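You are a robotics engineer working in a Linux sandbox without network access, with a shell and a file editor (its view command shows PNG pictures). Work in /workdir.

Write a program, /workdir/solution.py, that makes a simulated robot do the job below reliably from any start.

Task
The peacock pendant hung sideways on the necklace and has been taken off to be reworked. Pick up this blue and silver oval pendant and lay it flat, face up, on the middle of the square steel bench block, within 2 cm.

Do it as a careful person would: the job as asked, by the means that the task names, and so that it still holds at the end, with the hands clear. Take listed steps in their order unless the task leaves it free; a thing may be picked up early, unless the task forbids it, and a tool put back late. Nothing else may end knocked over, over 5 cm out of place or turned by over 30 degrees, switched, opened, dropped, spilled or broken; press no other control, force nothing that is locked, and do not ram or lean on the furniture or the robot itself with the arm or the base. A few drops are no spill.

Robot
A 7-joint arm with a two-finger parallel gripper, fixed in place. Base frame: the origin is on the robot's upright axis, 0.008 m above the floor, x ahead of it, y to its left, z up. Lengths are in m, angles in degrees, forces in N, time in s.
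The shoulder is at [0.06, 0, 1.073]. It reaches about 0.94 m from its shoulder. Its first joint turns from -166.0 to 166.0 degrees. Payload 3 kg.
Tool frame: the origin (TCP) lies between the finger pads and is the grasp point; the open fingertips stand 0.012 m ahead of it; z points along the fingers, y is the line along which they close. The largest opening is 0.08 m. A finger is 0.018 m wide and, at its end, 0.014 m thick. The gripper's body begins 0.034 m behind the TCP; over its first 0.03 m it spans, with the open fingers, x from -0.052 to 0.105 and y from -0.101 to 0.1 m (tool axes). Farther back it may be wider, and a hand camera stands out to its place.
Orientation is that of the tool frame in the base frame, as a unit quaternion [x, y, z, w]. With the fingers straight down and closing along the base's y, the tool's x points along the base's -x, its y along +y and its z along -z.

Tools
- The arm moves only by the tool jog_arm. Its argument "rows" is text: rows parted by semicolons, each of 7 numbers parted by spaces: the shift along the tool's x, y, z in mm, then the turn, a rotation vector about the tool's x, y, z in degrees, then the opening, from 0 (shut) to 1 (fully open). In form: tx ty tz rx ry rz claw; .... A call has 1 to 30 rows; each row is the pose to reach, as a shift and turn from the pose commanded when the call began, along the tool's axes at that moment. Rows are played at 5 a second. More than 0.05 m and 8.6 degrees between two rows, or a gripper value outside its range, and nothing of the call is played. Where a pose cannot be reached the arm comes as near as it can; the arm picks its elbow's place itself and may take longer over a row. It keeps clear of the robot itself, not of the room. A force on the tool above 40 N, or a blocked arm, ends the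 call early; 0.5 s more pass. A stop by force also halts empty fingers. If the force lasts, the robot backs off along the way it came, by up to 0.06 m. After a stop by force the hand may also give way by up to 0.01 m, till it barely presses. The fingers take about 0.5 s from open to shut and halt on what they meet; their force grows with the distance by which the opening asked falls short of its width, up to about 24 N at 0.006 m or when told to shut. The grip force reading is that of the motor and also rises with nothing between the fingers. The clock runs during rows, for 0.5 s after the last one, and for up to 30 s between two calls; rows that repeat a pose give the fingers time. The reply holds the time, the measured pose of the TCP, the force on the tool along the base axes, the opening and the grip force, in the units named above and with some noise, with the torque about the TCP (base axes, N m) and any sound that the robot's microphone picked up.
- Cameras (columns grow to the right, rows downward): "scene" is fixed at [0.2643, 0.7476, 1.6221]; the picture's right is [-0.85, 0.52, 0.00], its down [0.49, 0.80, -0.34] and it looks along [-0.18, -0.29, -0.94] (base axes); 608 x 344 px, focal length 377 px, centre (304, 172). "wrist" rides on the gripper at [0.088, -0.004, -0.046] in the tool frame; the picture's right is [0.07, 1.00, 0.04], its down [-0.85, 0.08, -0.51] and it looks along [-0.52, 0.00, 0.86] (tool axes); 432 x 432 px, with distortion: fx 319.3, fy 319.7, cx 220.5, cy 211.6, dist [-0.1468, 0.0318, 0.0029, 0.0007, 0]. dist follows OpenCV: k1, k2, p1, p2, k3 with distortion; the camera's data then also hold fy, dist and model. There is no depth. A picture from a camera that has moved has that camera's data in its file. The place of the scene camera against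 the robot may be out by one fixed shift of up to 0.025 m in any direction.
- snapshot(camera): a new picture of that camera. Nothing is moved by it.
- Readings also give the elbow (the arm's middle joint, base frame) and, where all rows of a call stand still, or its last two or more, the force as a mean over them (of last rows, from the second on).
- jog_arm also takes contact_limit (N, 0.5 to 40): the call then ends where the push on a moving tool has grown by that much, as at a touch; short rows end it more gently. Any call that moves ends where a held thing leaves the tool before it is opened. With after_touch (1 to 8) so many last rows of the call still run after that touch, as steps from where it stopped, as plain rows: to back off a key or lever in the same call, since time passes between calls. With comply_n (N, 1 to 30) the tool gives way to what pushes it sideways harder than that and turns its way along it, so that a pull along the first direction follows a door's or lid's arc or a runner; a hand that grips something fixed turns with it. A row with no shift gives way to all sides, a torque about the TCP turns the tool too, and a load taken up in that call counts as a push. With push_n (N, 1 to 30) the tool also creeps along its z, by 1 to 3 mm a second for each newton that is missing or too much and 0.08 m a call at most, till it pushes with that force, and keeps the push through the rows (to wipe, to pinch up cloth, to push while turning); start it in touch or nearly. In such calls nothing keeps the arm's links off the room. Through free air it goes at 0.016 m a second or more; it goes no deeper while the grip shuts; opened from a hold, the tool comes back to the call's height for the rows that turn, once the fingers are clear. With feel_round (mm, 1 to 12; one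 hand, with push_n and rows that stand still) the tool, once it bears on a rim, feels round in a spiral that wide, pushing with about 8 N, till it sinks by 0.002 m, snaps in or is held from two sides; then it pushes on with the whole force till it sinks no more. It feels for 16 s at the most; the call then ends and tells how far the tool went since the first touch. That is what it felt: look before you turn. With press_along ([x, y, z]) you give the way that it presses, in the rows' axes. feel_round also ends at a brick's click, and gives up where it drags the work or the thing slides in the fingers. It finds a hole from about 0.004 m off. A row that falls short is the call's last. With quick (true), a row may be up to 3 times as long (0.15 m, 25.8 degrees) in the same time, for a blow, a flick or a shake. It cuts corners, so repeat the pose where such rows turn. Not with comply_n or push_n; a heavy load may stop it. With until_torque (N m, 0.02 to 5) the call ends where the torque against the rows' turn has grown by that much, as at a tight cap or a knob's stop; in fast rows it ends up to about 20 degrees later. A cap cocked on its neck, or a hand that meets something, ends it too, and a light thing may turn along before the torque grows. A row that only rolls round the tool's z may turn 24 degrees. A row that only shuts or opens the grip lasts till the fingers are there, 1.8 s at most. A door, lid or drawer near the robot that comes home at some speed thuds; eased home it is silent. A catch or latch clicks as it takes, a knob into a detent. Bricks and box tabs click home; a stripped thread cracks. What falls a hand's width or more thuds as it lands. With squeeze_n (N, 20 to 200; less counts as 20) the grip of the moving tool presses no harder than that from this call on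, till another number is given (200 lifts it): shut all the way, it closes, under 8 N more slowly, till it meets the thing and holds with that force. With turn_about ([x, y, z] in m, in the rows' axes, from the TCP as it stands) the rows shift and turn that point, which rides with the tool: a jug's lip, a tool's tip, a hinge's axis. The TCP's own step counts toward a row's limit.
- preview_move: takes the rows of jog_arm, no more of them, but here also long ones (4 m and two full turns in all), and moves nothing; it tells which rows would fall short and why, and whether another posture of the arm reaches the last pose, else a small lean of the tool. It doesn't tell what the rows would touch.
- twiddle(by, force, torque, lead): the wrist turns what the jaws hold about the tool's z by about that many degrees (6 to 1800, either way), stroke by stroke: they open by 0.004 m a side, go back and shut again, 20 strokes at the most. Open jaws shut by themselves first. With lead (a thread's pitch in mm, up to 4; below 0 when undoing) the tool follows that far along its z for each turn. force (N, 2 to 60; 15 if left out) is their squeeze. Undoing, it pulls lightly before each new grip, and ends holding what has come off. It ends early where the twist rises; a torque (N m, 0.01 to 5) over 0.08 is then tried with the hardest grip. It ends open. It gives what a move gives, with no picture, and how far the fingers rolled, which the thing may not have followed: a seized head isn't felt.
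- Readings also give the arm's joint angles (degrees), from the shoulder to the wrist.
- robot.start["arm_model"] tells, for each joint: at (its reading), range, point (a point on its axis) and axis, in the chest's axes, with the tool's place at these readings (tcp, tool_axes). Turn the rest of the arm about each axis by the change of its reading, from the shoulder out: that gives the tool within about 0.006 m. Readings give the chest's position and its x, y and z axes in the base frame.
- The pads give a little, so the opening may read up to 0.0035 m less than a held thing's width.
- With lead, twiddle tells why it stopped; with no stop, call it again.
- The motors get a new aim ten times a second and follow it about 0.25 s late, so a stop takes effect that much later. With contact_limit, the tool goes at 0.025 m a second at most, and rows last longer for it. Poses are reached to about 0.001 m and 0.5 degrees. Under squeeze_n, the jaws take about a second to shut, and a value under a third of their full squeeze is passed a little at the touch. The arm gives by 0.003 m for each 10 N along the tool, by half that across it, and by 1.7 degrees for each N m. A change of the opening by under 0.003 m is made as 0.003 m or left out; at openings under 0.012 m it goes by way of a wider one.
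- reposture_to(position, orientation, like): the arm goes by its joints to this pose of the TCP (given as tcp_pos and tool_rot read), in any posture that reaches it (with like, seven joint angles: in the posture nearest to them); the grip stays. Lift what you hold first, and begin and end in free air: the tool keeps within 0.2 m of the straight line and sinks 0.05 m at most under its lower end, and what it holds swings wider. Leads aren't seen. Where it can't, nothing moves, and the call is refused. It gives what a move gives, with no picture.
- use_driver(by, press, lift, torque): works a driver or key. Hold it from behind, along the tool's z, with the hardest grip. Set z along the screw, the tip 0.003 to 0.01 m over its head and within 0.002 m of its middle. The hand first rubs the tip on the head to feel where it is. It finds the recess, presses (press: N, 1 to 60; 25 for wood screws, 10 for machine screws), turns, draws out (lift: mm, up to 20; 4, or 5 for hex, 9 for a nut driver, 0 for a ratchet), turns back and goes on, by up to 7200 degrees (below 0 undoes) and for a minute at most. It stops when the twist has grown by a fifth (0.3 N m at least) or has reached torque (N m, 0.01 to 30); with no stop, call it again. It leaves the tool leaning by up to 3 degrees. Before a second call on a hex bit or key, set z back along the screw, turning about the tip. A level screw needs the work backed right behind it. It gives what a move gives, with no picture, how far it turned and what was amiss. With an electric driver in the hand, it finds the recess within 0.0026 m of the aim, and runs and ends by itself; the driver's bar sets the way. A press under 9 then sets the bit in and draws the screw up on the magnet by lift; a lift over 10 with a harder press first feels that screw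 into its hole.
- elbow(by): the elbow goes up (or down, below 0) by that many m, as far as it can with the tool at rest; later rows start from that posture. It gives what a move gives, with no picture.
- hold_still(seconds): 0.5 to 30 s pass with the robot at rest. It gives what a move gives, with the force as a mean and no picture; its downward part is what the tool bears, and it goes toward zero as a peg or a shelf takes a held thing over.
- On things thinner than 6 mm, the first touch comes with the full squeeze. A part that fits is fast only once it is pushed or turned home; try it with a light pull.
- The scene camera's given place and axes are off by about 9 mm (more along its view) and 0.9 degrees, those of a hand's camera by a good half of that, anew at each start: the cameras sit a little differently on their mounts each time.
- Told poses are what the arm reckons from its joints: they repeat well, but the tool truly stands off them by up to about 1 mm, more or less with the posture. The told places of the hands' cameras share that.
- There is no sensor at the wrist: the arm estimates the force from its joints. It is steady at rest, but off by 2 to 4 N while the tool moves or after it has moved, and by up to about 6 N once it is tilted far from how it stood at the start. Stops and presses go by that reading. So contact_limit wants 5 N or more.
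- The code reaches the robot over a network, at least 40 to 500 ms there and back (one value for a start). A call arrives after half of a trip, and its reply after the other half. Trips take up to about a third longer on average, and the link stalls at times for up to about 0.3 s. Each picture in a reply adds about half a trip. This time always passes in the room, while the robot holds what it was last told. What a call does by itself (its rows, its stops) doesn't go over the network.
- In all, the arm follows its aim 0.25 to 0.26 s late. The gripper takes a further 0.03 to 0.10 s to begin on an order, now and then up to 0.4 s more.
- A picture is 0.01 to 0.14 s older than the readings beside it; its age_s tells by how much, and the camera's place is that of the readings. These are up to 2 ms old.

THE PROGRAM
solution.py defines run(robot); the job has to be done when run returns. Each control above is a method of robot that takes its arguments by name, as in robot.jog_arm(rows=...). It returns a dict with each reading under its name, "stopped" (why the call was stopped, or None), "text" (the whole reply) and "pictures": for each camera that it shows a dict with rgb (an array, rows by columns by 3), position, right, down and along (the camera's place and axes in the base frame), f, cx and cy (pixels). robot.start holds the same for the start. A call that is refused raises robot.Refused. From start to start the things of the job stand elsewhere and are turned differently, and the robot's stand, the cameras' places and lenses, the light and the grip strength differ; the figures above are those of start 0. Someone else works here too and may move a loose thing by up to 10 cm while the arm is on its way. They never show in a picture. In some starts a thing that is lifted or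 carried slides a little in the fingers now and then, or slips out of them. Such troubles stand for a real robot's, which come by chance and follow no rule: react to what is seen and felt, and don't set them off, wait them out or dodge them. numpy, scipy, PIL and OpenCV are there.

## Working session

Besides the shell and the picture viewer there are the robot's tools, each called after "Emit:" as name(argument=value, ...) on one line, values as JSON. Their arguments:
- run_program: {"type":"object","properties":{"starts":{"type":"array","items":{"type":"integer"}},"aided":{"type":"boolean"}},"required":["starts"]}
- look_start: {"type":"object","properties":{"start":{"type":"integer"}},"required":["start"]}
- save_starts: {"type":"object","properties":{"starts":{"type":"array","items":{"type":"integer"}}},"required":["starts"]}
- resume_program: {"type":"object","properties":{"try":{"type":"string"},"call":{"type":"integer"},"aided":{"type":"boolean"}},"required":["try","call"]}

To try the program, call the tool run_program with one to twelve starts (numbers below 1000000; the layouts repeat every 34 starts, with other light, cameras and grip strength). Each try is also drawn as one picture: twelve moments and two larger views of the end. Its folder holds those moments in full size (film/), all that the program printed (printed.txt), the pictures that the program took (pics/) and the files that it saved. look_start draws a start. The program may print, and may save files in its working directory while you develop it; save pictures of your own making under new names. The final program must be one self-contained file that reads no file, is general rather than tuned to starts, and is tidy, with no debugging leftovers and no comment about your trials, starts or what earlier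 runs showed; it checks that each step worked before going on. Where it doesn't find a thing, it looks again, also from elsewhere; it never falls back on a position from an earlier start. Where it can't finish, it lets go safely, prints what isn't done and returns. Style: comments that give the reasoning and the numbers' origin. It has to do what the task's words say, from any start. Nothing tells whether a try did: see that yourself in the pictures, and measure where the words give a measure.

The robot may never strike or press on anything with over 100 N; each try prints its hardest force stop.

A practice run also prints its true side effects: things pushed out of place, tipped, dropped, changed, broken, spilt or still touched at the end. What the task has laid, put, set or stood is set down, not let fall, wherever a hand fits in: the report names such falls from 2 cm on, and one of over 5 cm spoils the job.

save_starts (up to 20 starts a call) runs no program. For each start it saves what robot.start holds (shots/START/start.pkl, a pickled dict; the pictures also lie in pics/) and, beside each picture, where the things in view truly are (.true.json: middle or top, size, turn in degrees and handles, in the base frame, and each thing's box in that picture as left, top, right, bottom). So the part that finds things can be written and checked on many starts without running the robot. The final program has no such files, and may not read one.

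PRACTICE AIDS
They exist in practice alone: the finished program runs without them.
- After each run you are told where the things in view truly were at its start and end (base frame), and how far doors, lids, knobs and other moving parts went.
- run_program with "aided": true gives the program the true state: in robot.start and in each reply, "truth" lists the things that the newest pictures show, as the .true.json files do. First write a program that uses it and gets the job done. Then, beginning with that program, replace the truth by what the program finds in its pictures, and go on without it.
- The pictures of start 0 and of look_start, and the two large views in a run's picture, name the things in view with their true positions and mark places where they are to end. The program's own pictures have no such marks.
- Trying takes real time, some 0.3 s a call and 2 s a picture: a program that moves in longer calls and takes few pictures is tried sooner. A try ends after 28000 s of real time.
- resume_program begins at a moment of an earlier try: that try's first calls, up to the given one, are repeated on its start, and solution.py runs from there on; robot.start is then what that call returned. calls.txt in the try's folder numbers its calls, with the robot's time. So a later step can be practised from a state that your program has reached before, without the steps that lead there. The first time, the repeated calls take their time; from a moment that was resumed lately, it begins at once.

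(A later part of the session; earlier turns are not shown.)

View /tmp/last071.png

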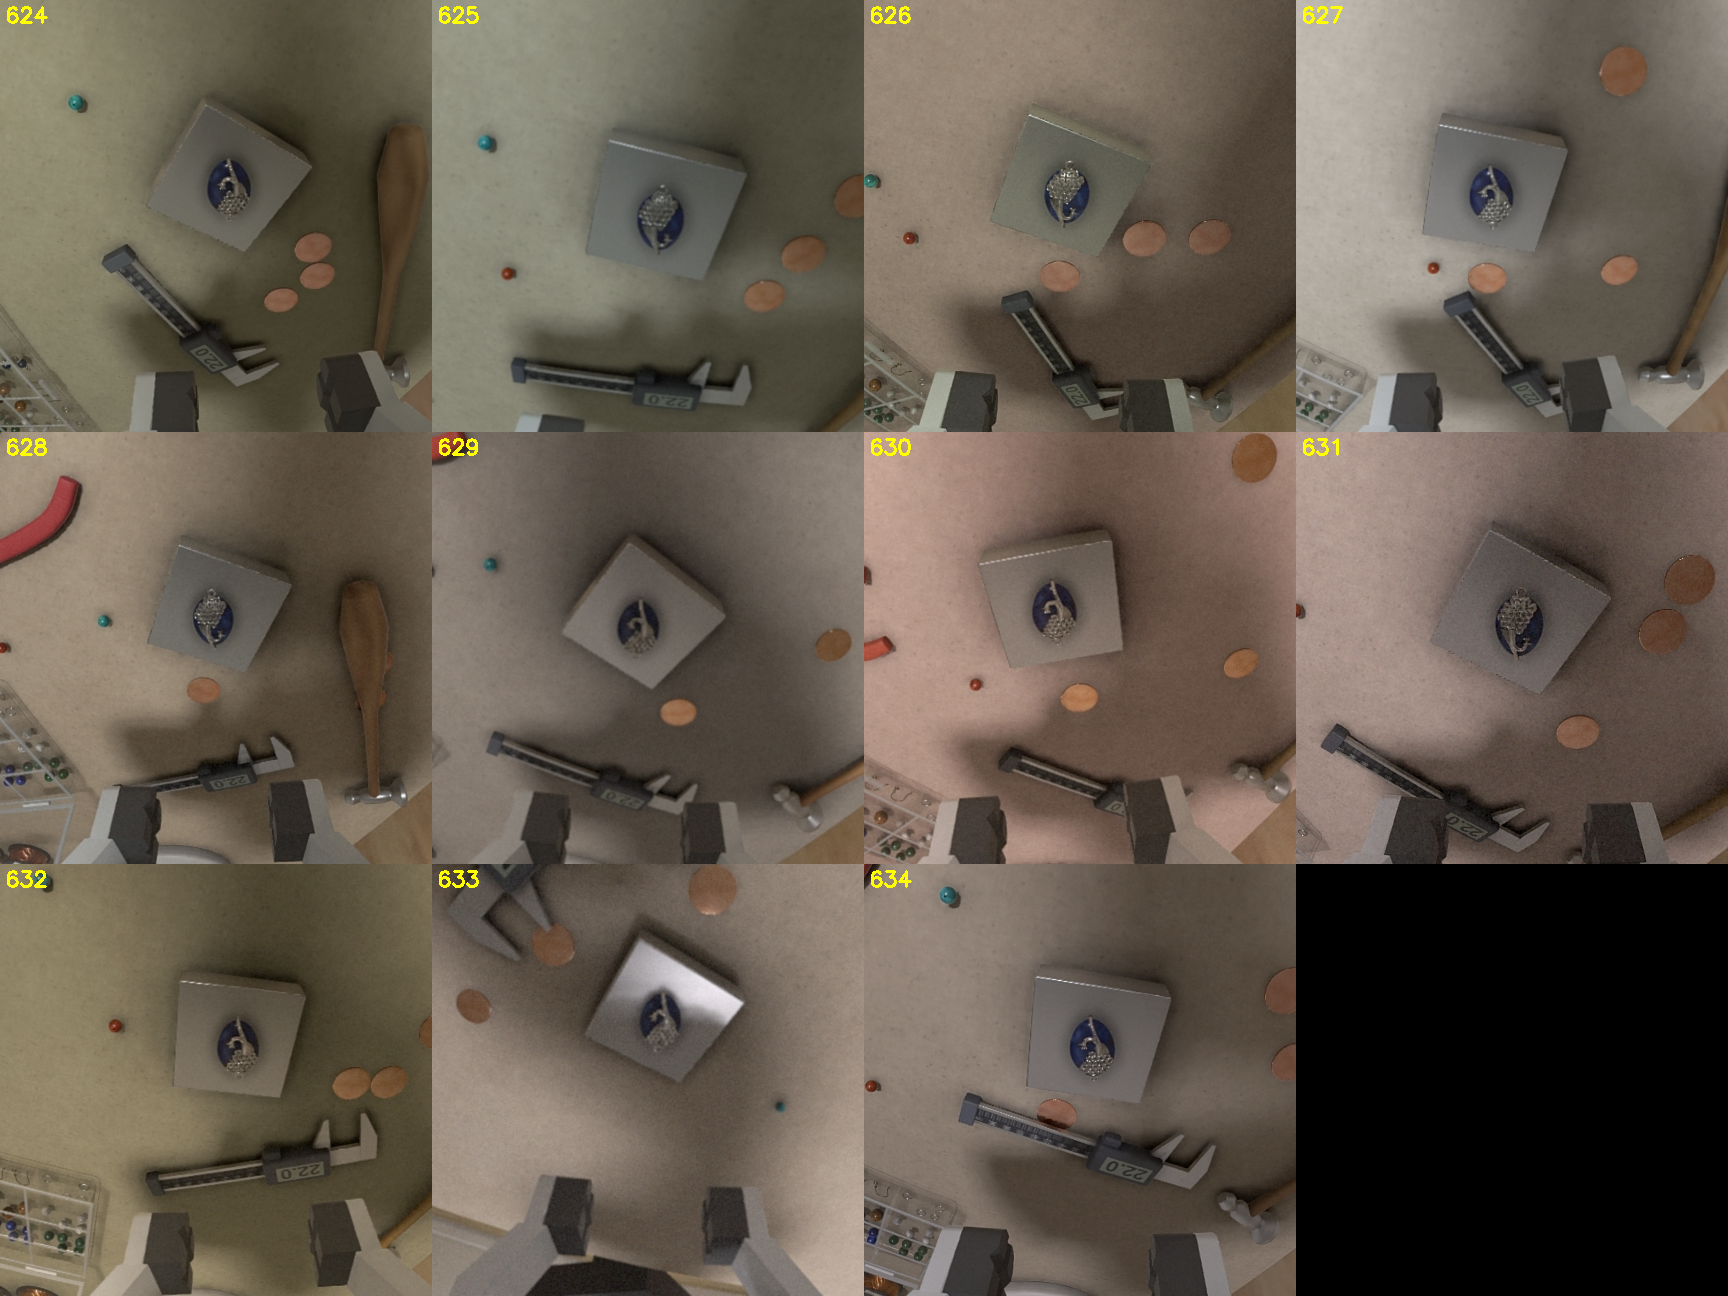

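View /tmp/seq071.png

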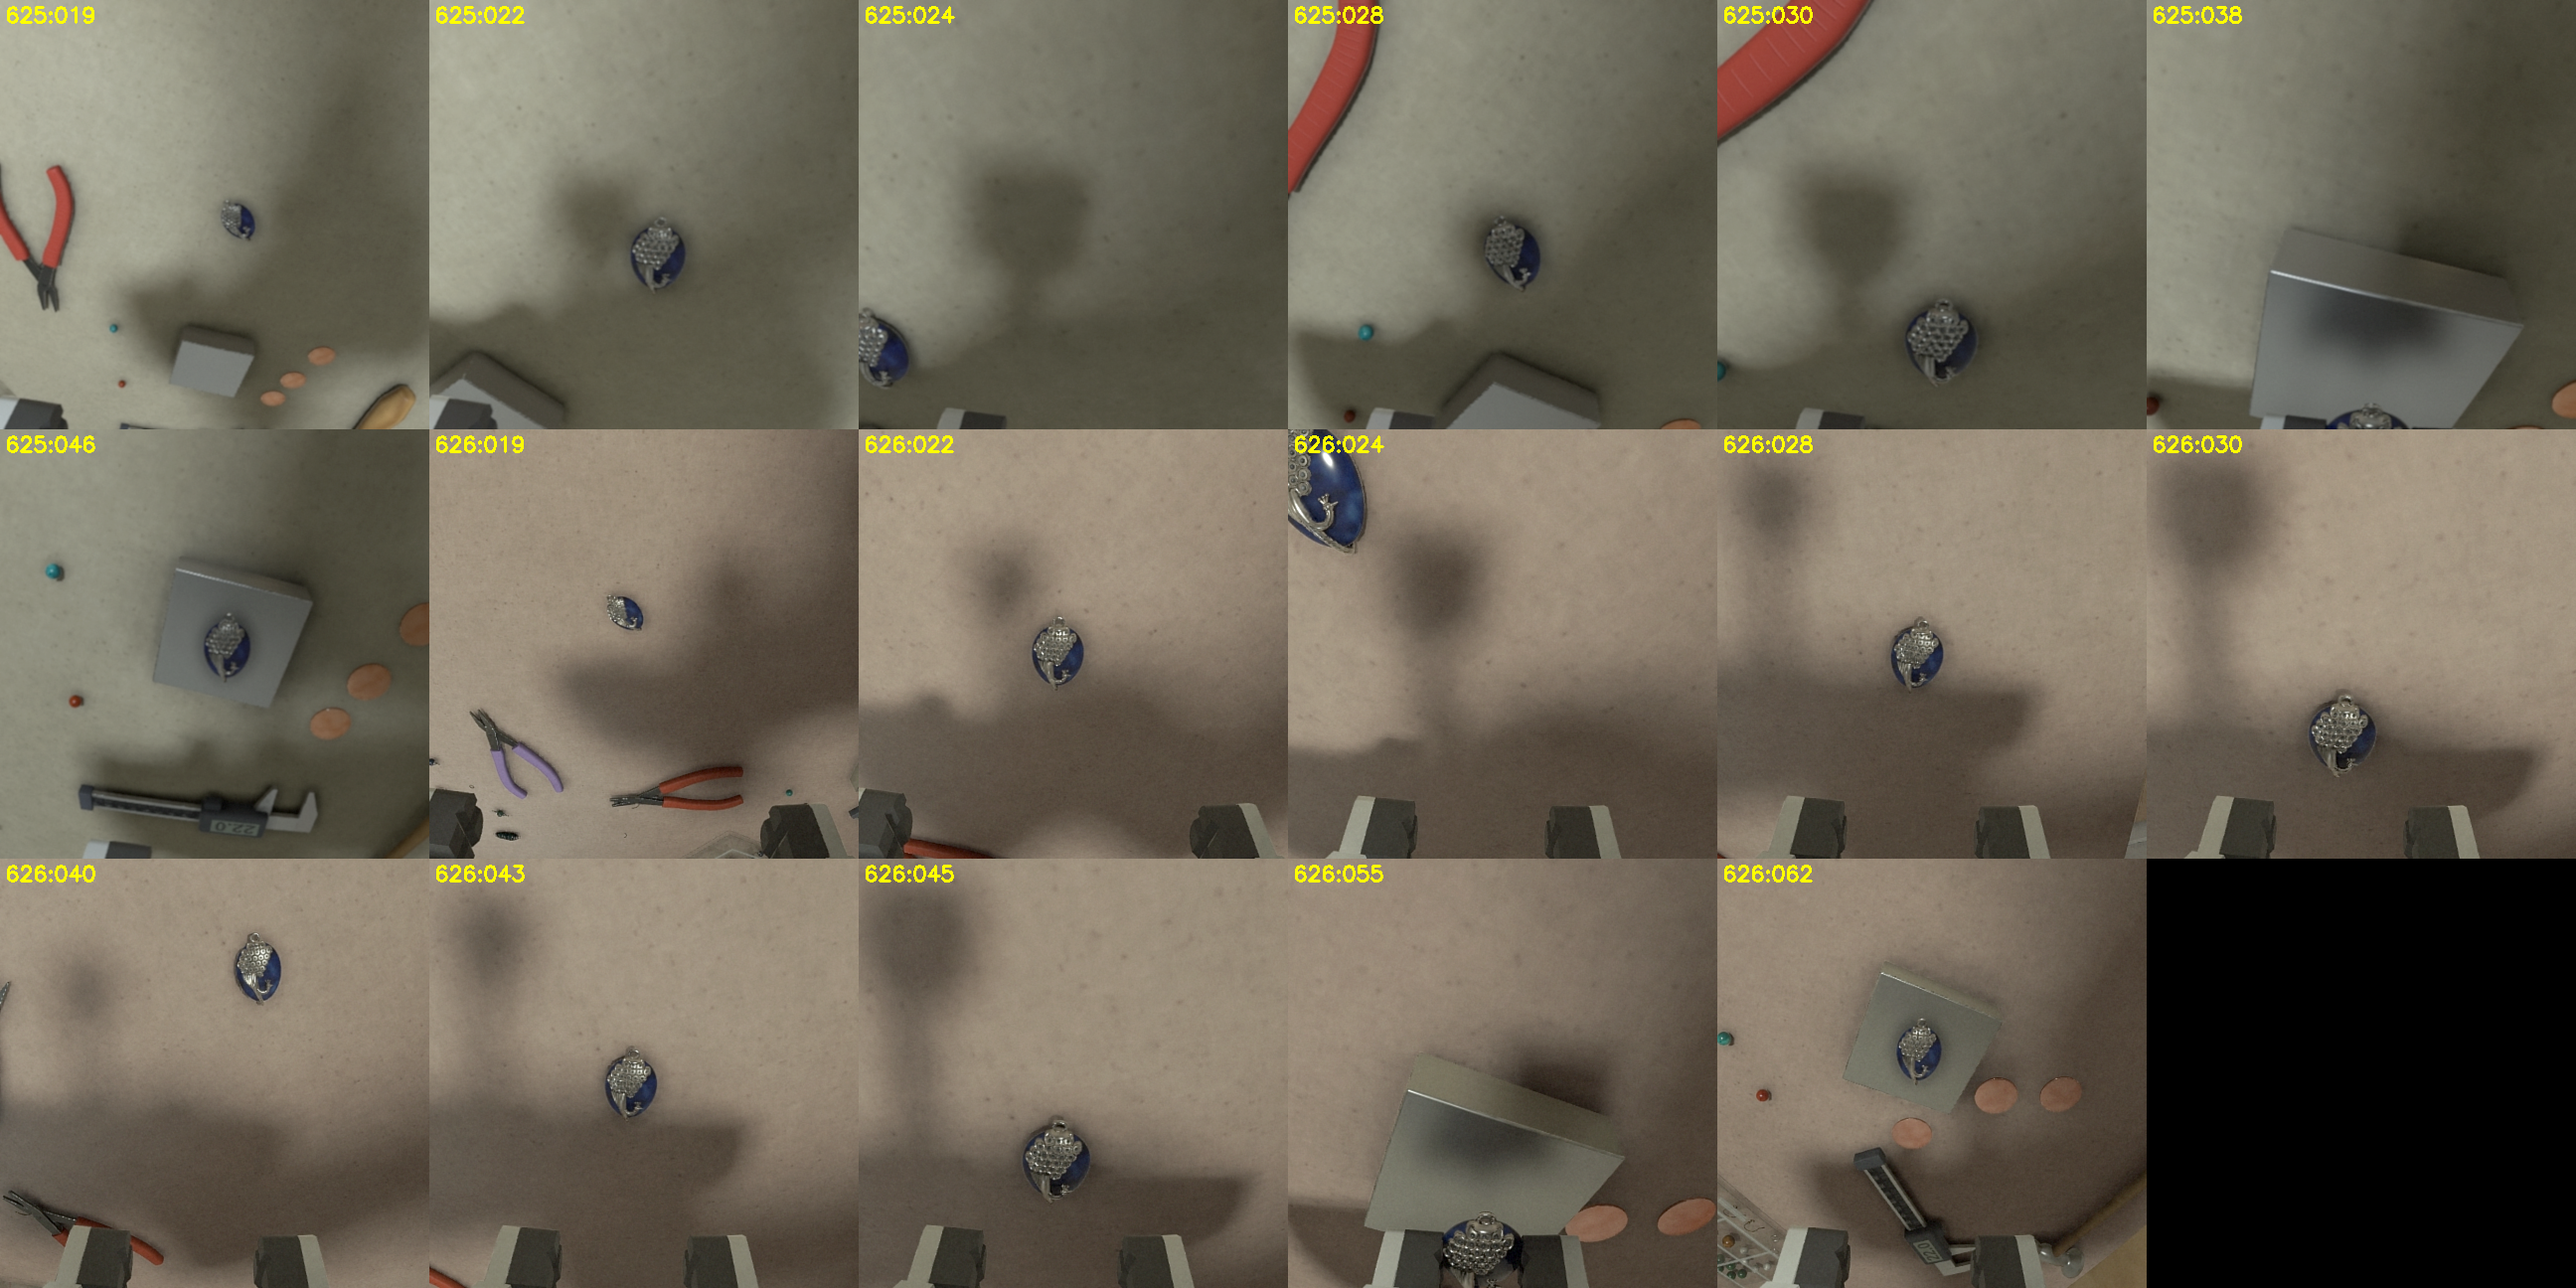

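View /tmp/last072.png

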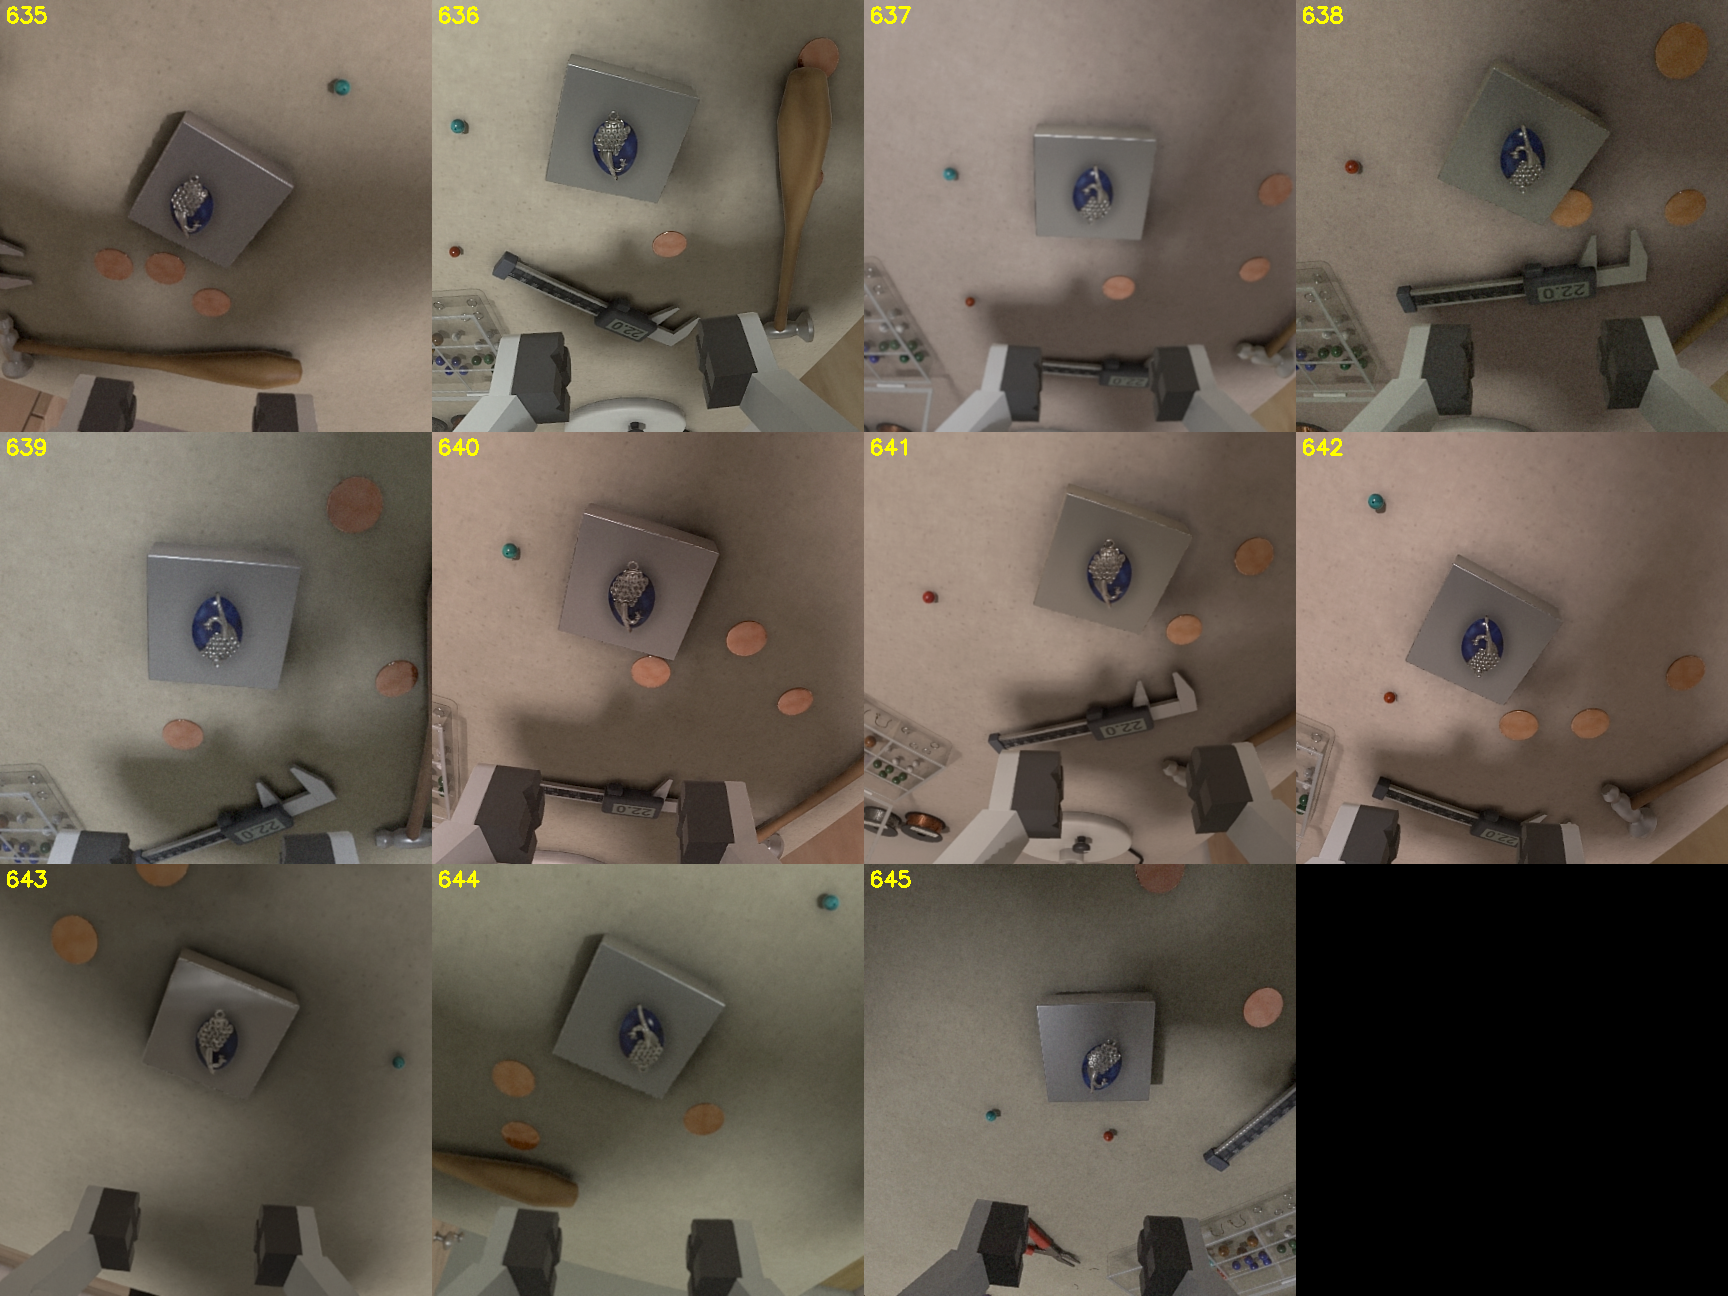

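View /tmp/seq072a.png

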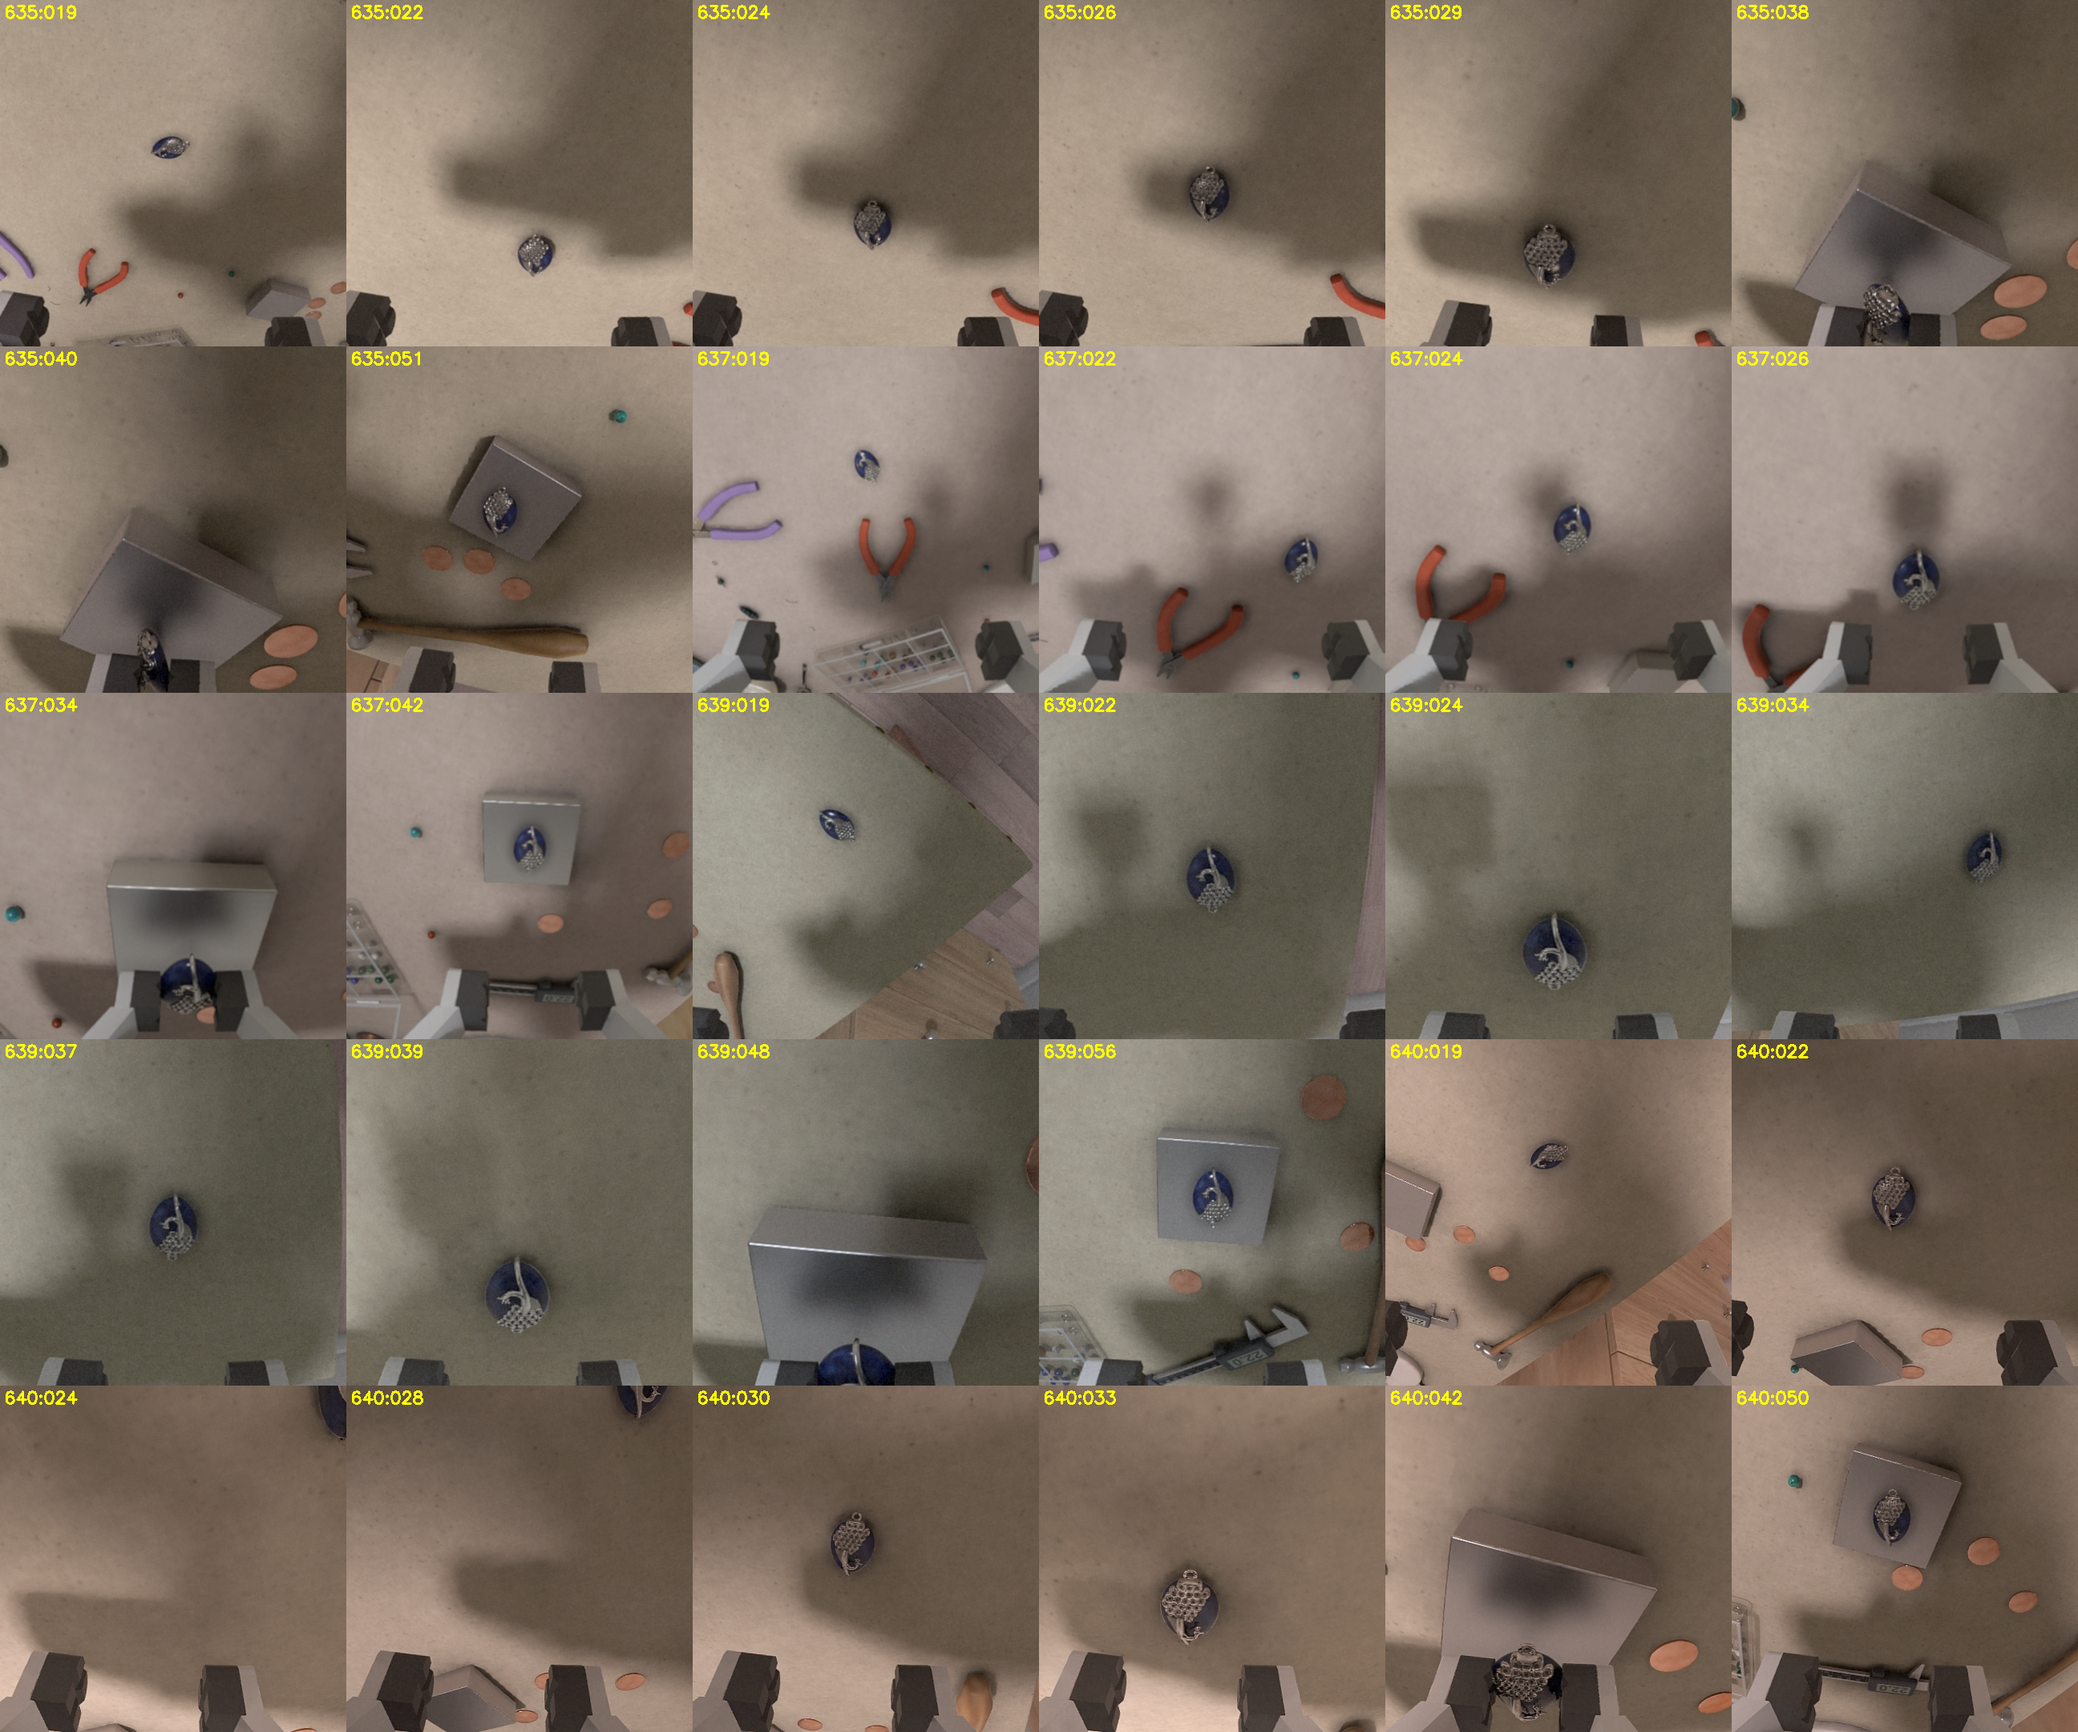

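View /tmp/seq072b.png

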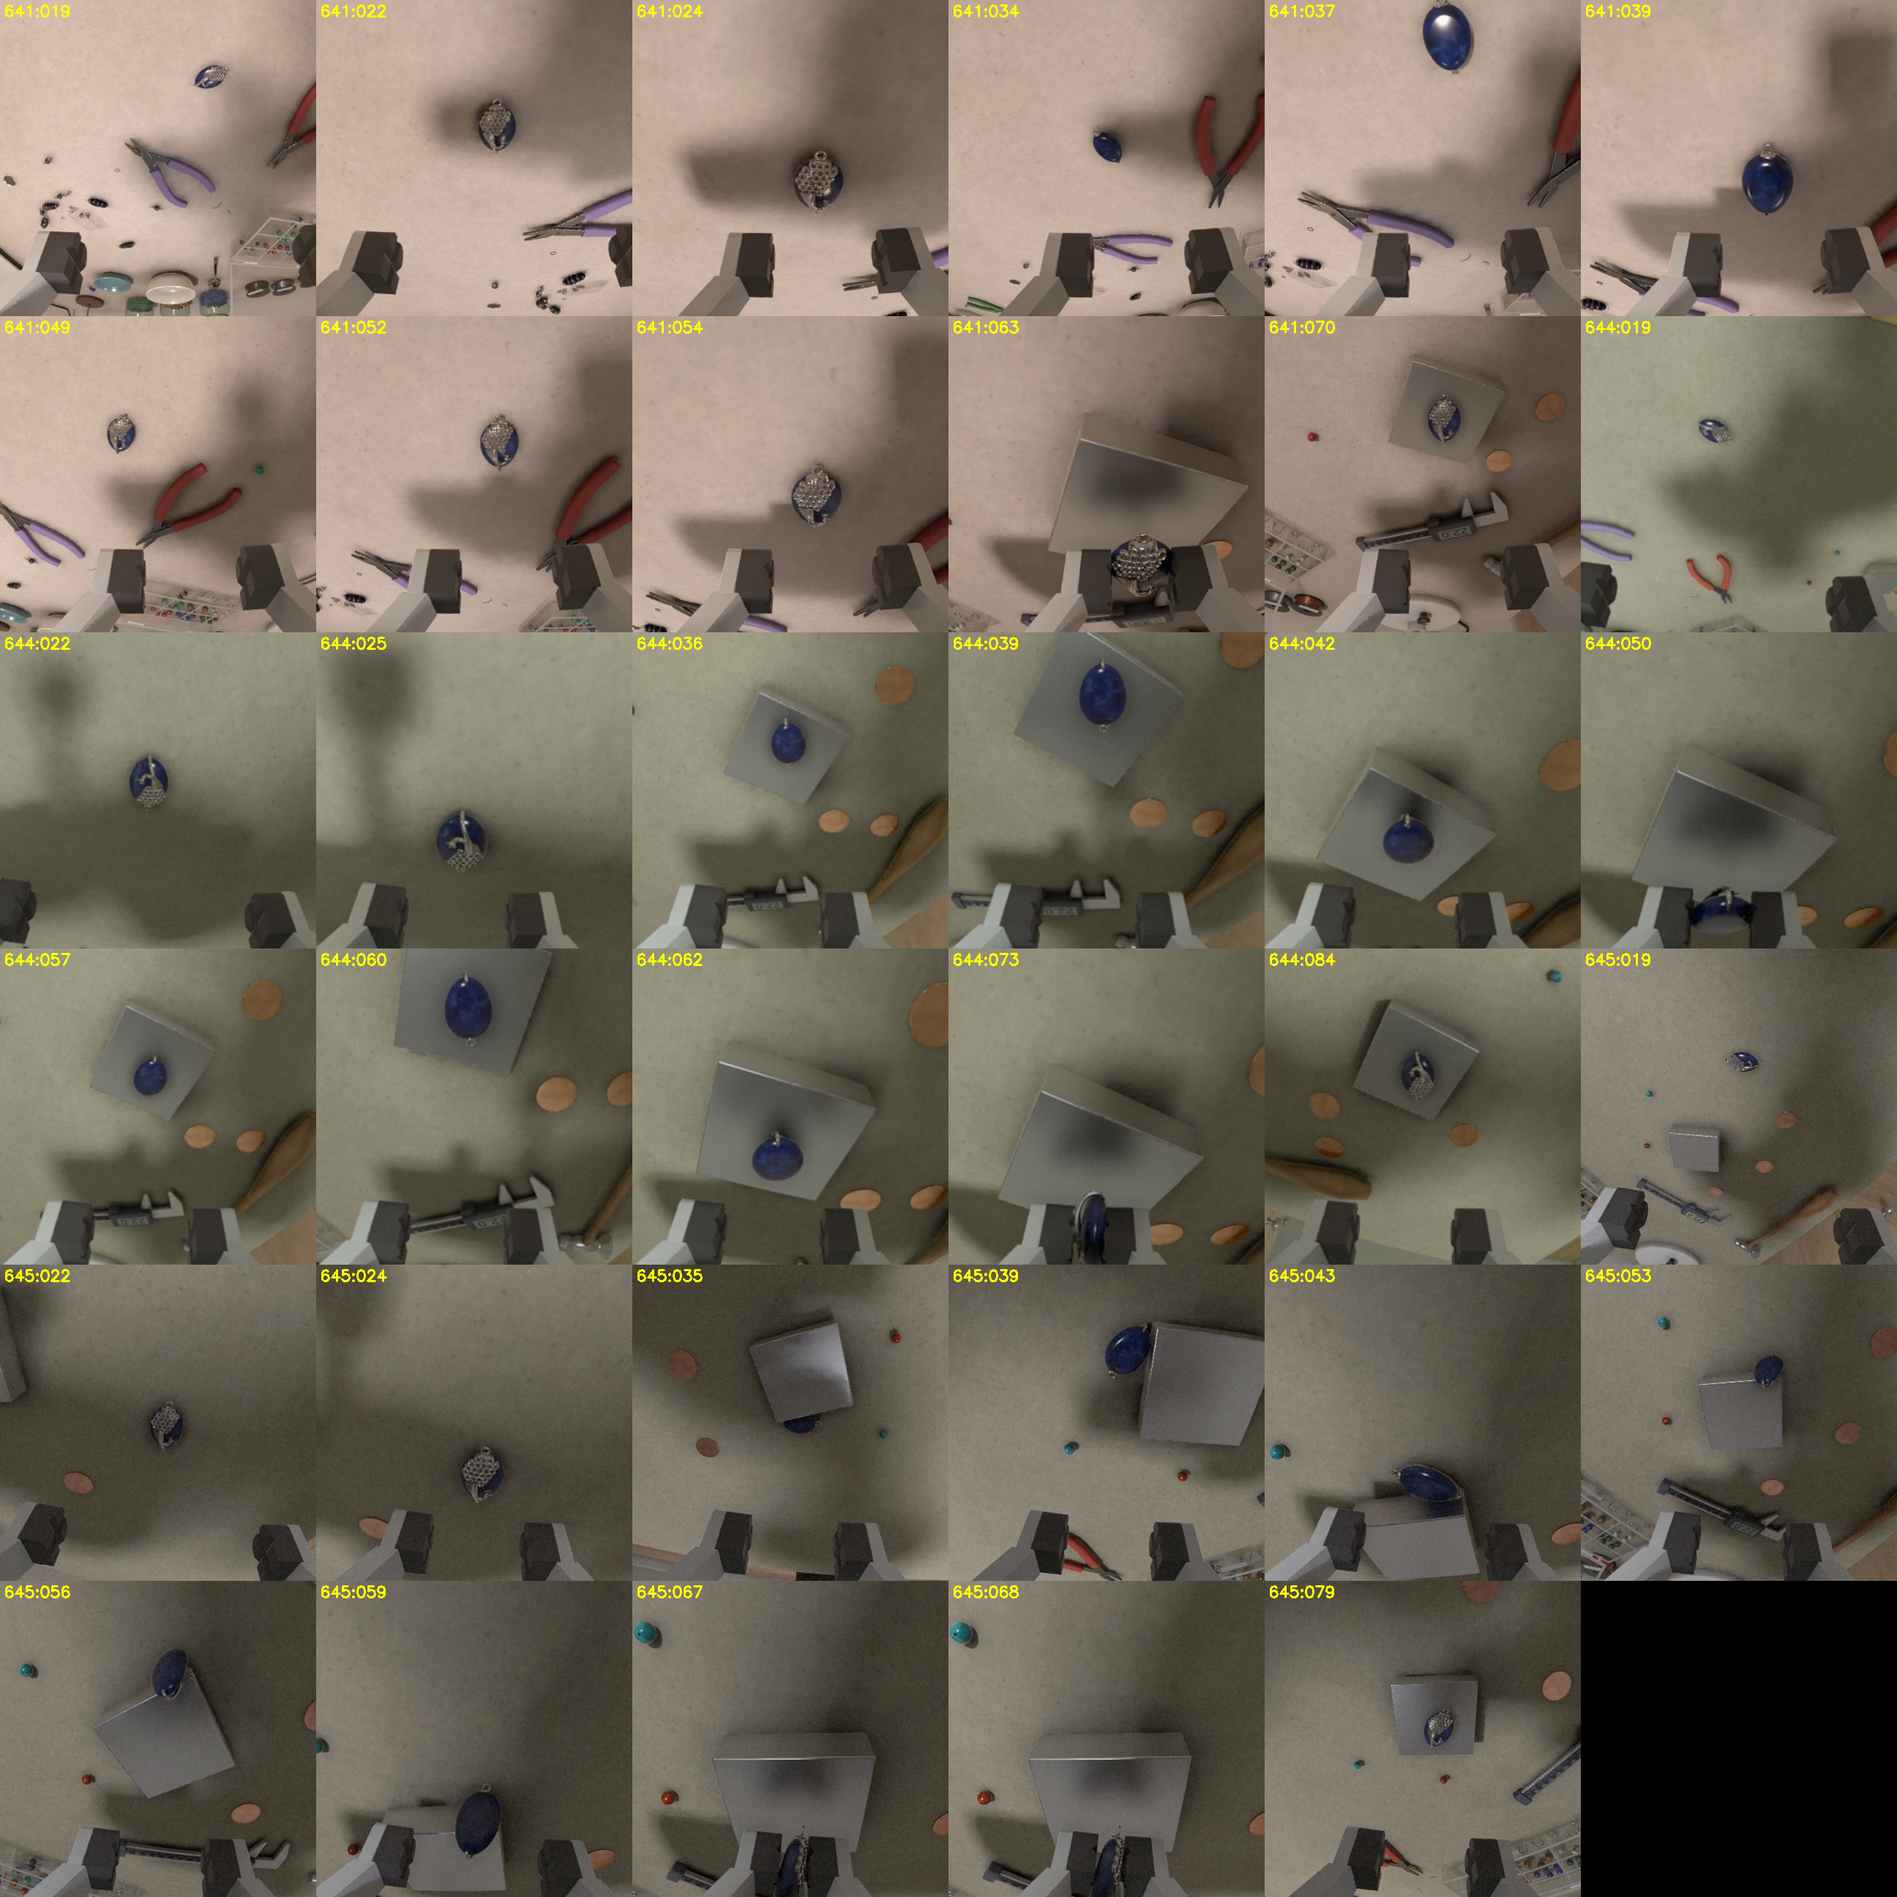

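```bash
cd /workdir && md5sum solution.py && python -m pyflakes solution.py 2>&1 | head; grep -nE "open\(|imwrite|imread|pickle|truth|sleep" solution.py; for d in runs/07[012]_start*; do echo -n "$(basename $d | sed 's/.*start//'):$(wc -l < $d/calls.txt) "; done; echo; ls runs/070_start614; cat runs/070_start614/printed.txt; tail -16 runs/070_start614/calls.txt; grep -ril "force" runs/070_start614 --include=*.txt --include=*.json | head -3
```

```text
b71eddf85df4217cb4346d3889400ddc  solution.py
python3.13: No module named pyflakes
612:99 613:34 614:33 615:34 616:34 617:33 618:33 619:34 620:45 621:34 622:33 623:34 624:33 625:38 626:51 627:34 628:34 629:33 630:34 631:34 632:33 633:33 634:34 635:43 636:34 637:35 638:34 639:46 640:41 641:58 642:33 643:33 644:68 645:64 
calls.txt
film
film.png
pics
printed.txt
solution.py
Done: the pendant lies face up on the middle of the bench block.
18 30.3 s snapshot
19 32.2 s jog_arm
20 32.5 s snapshot
21 36.7 s jog_arm
22 37.6 s jog_arm
23 40.2 s jog_arm
24 42.1 s jog_arm
25 45.5 s jog_arm
26 45.8 s snapshot
27 50.6 s jog_arm
28 51.4 s jog_arm
29 53.4 s jog_arm
30 54.8 s jog_arm
31 56.1 s jog_arm
32 56.4 s snapshot
33 59.6 s jog_arm
```

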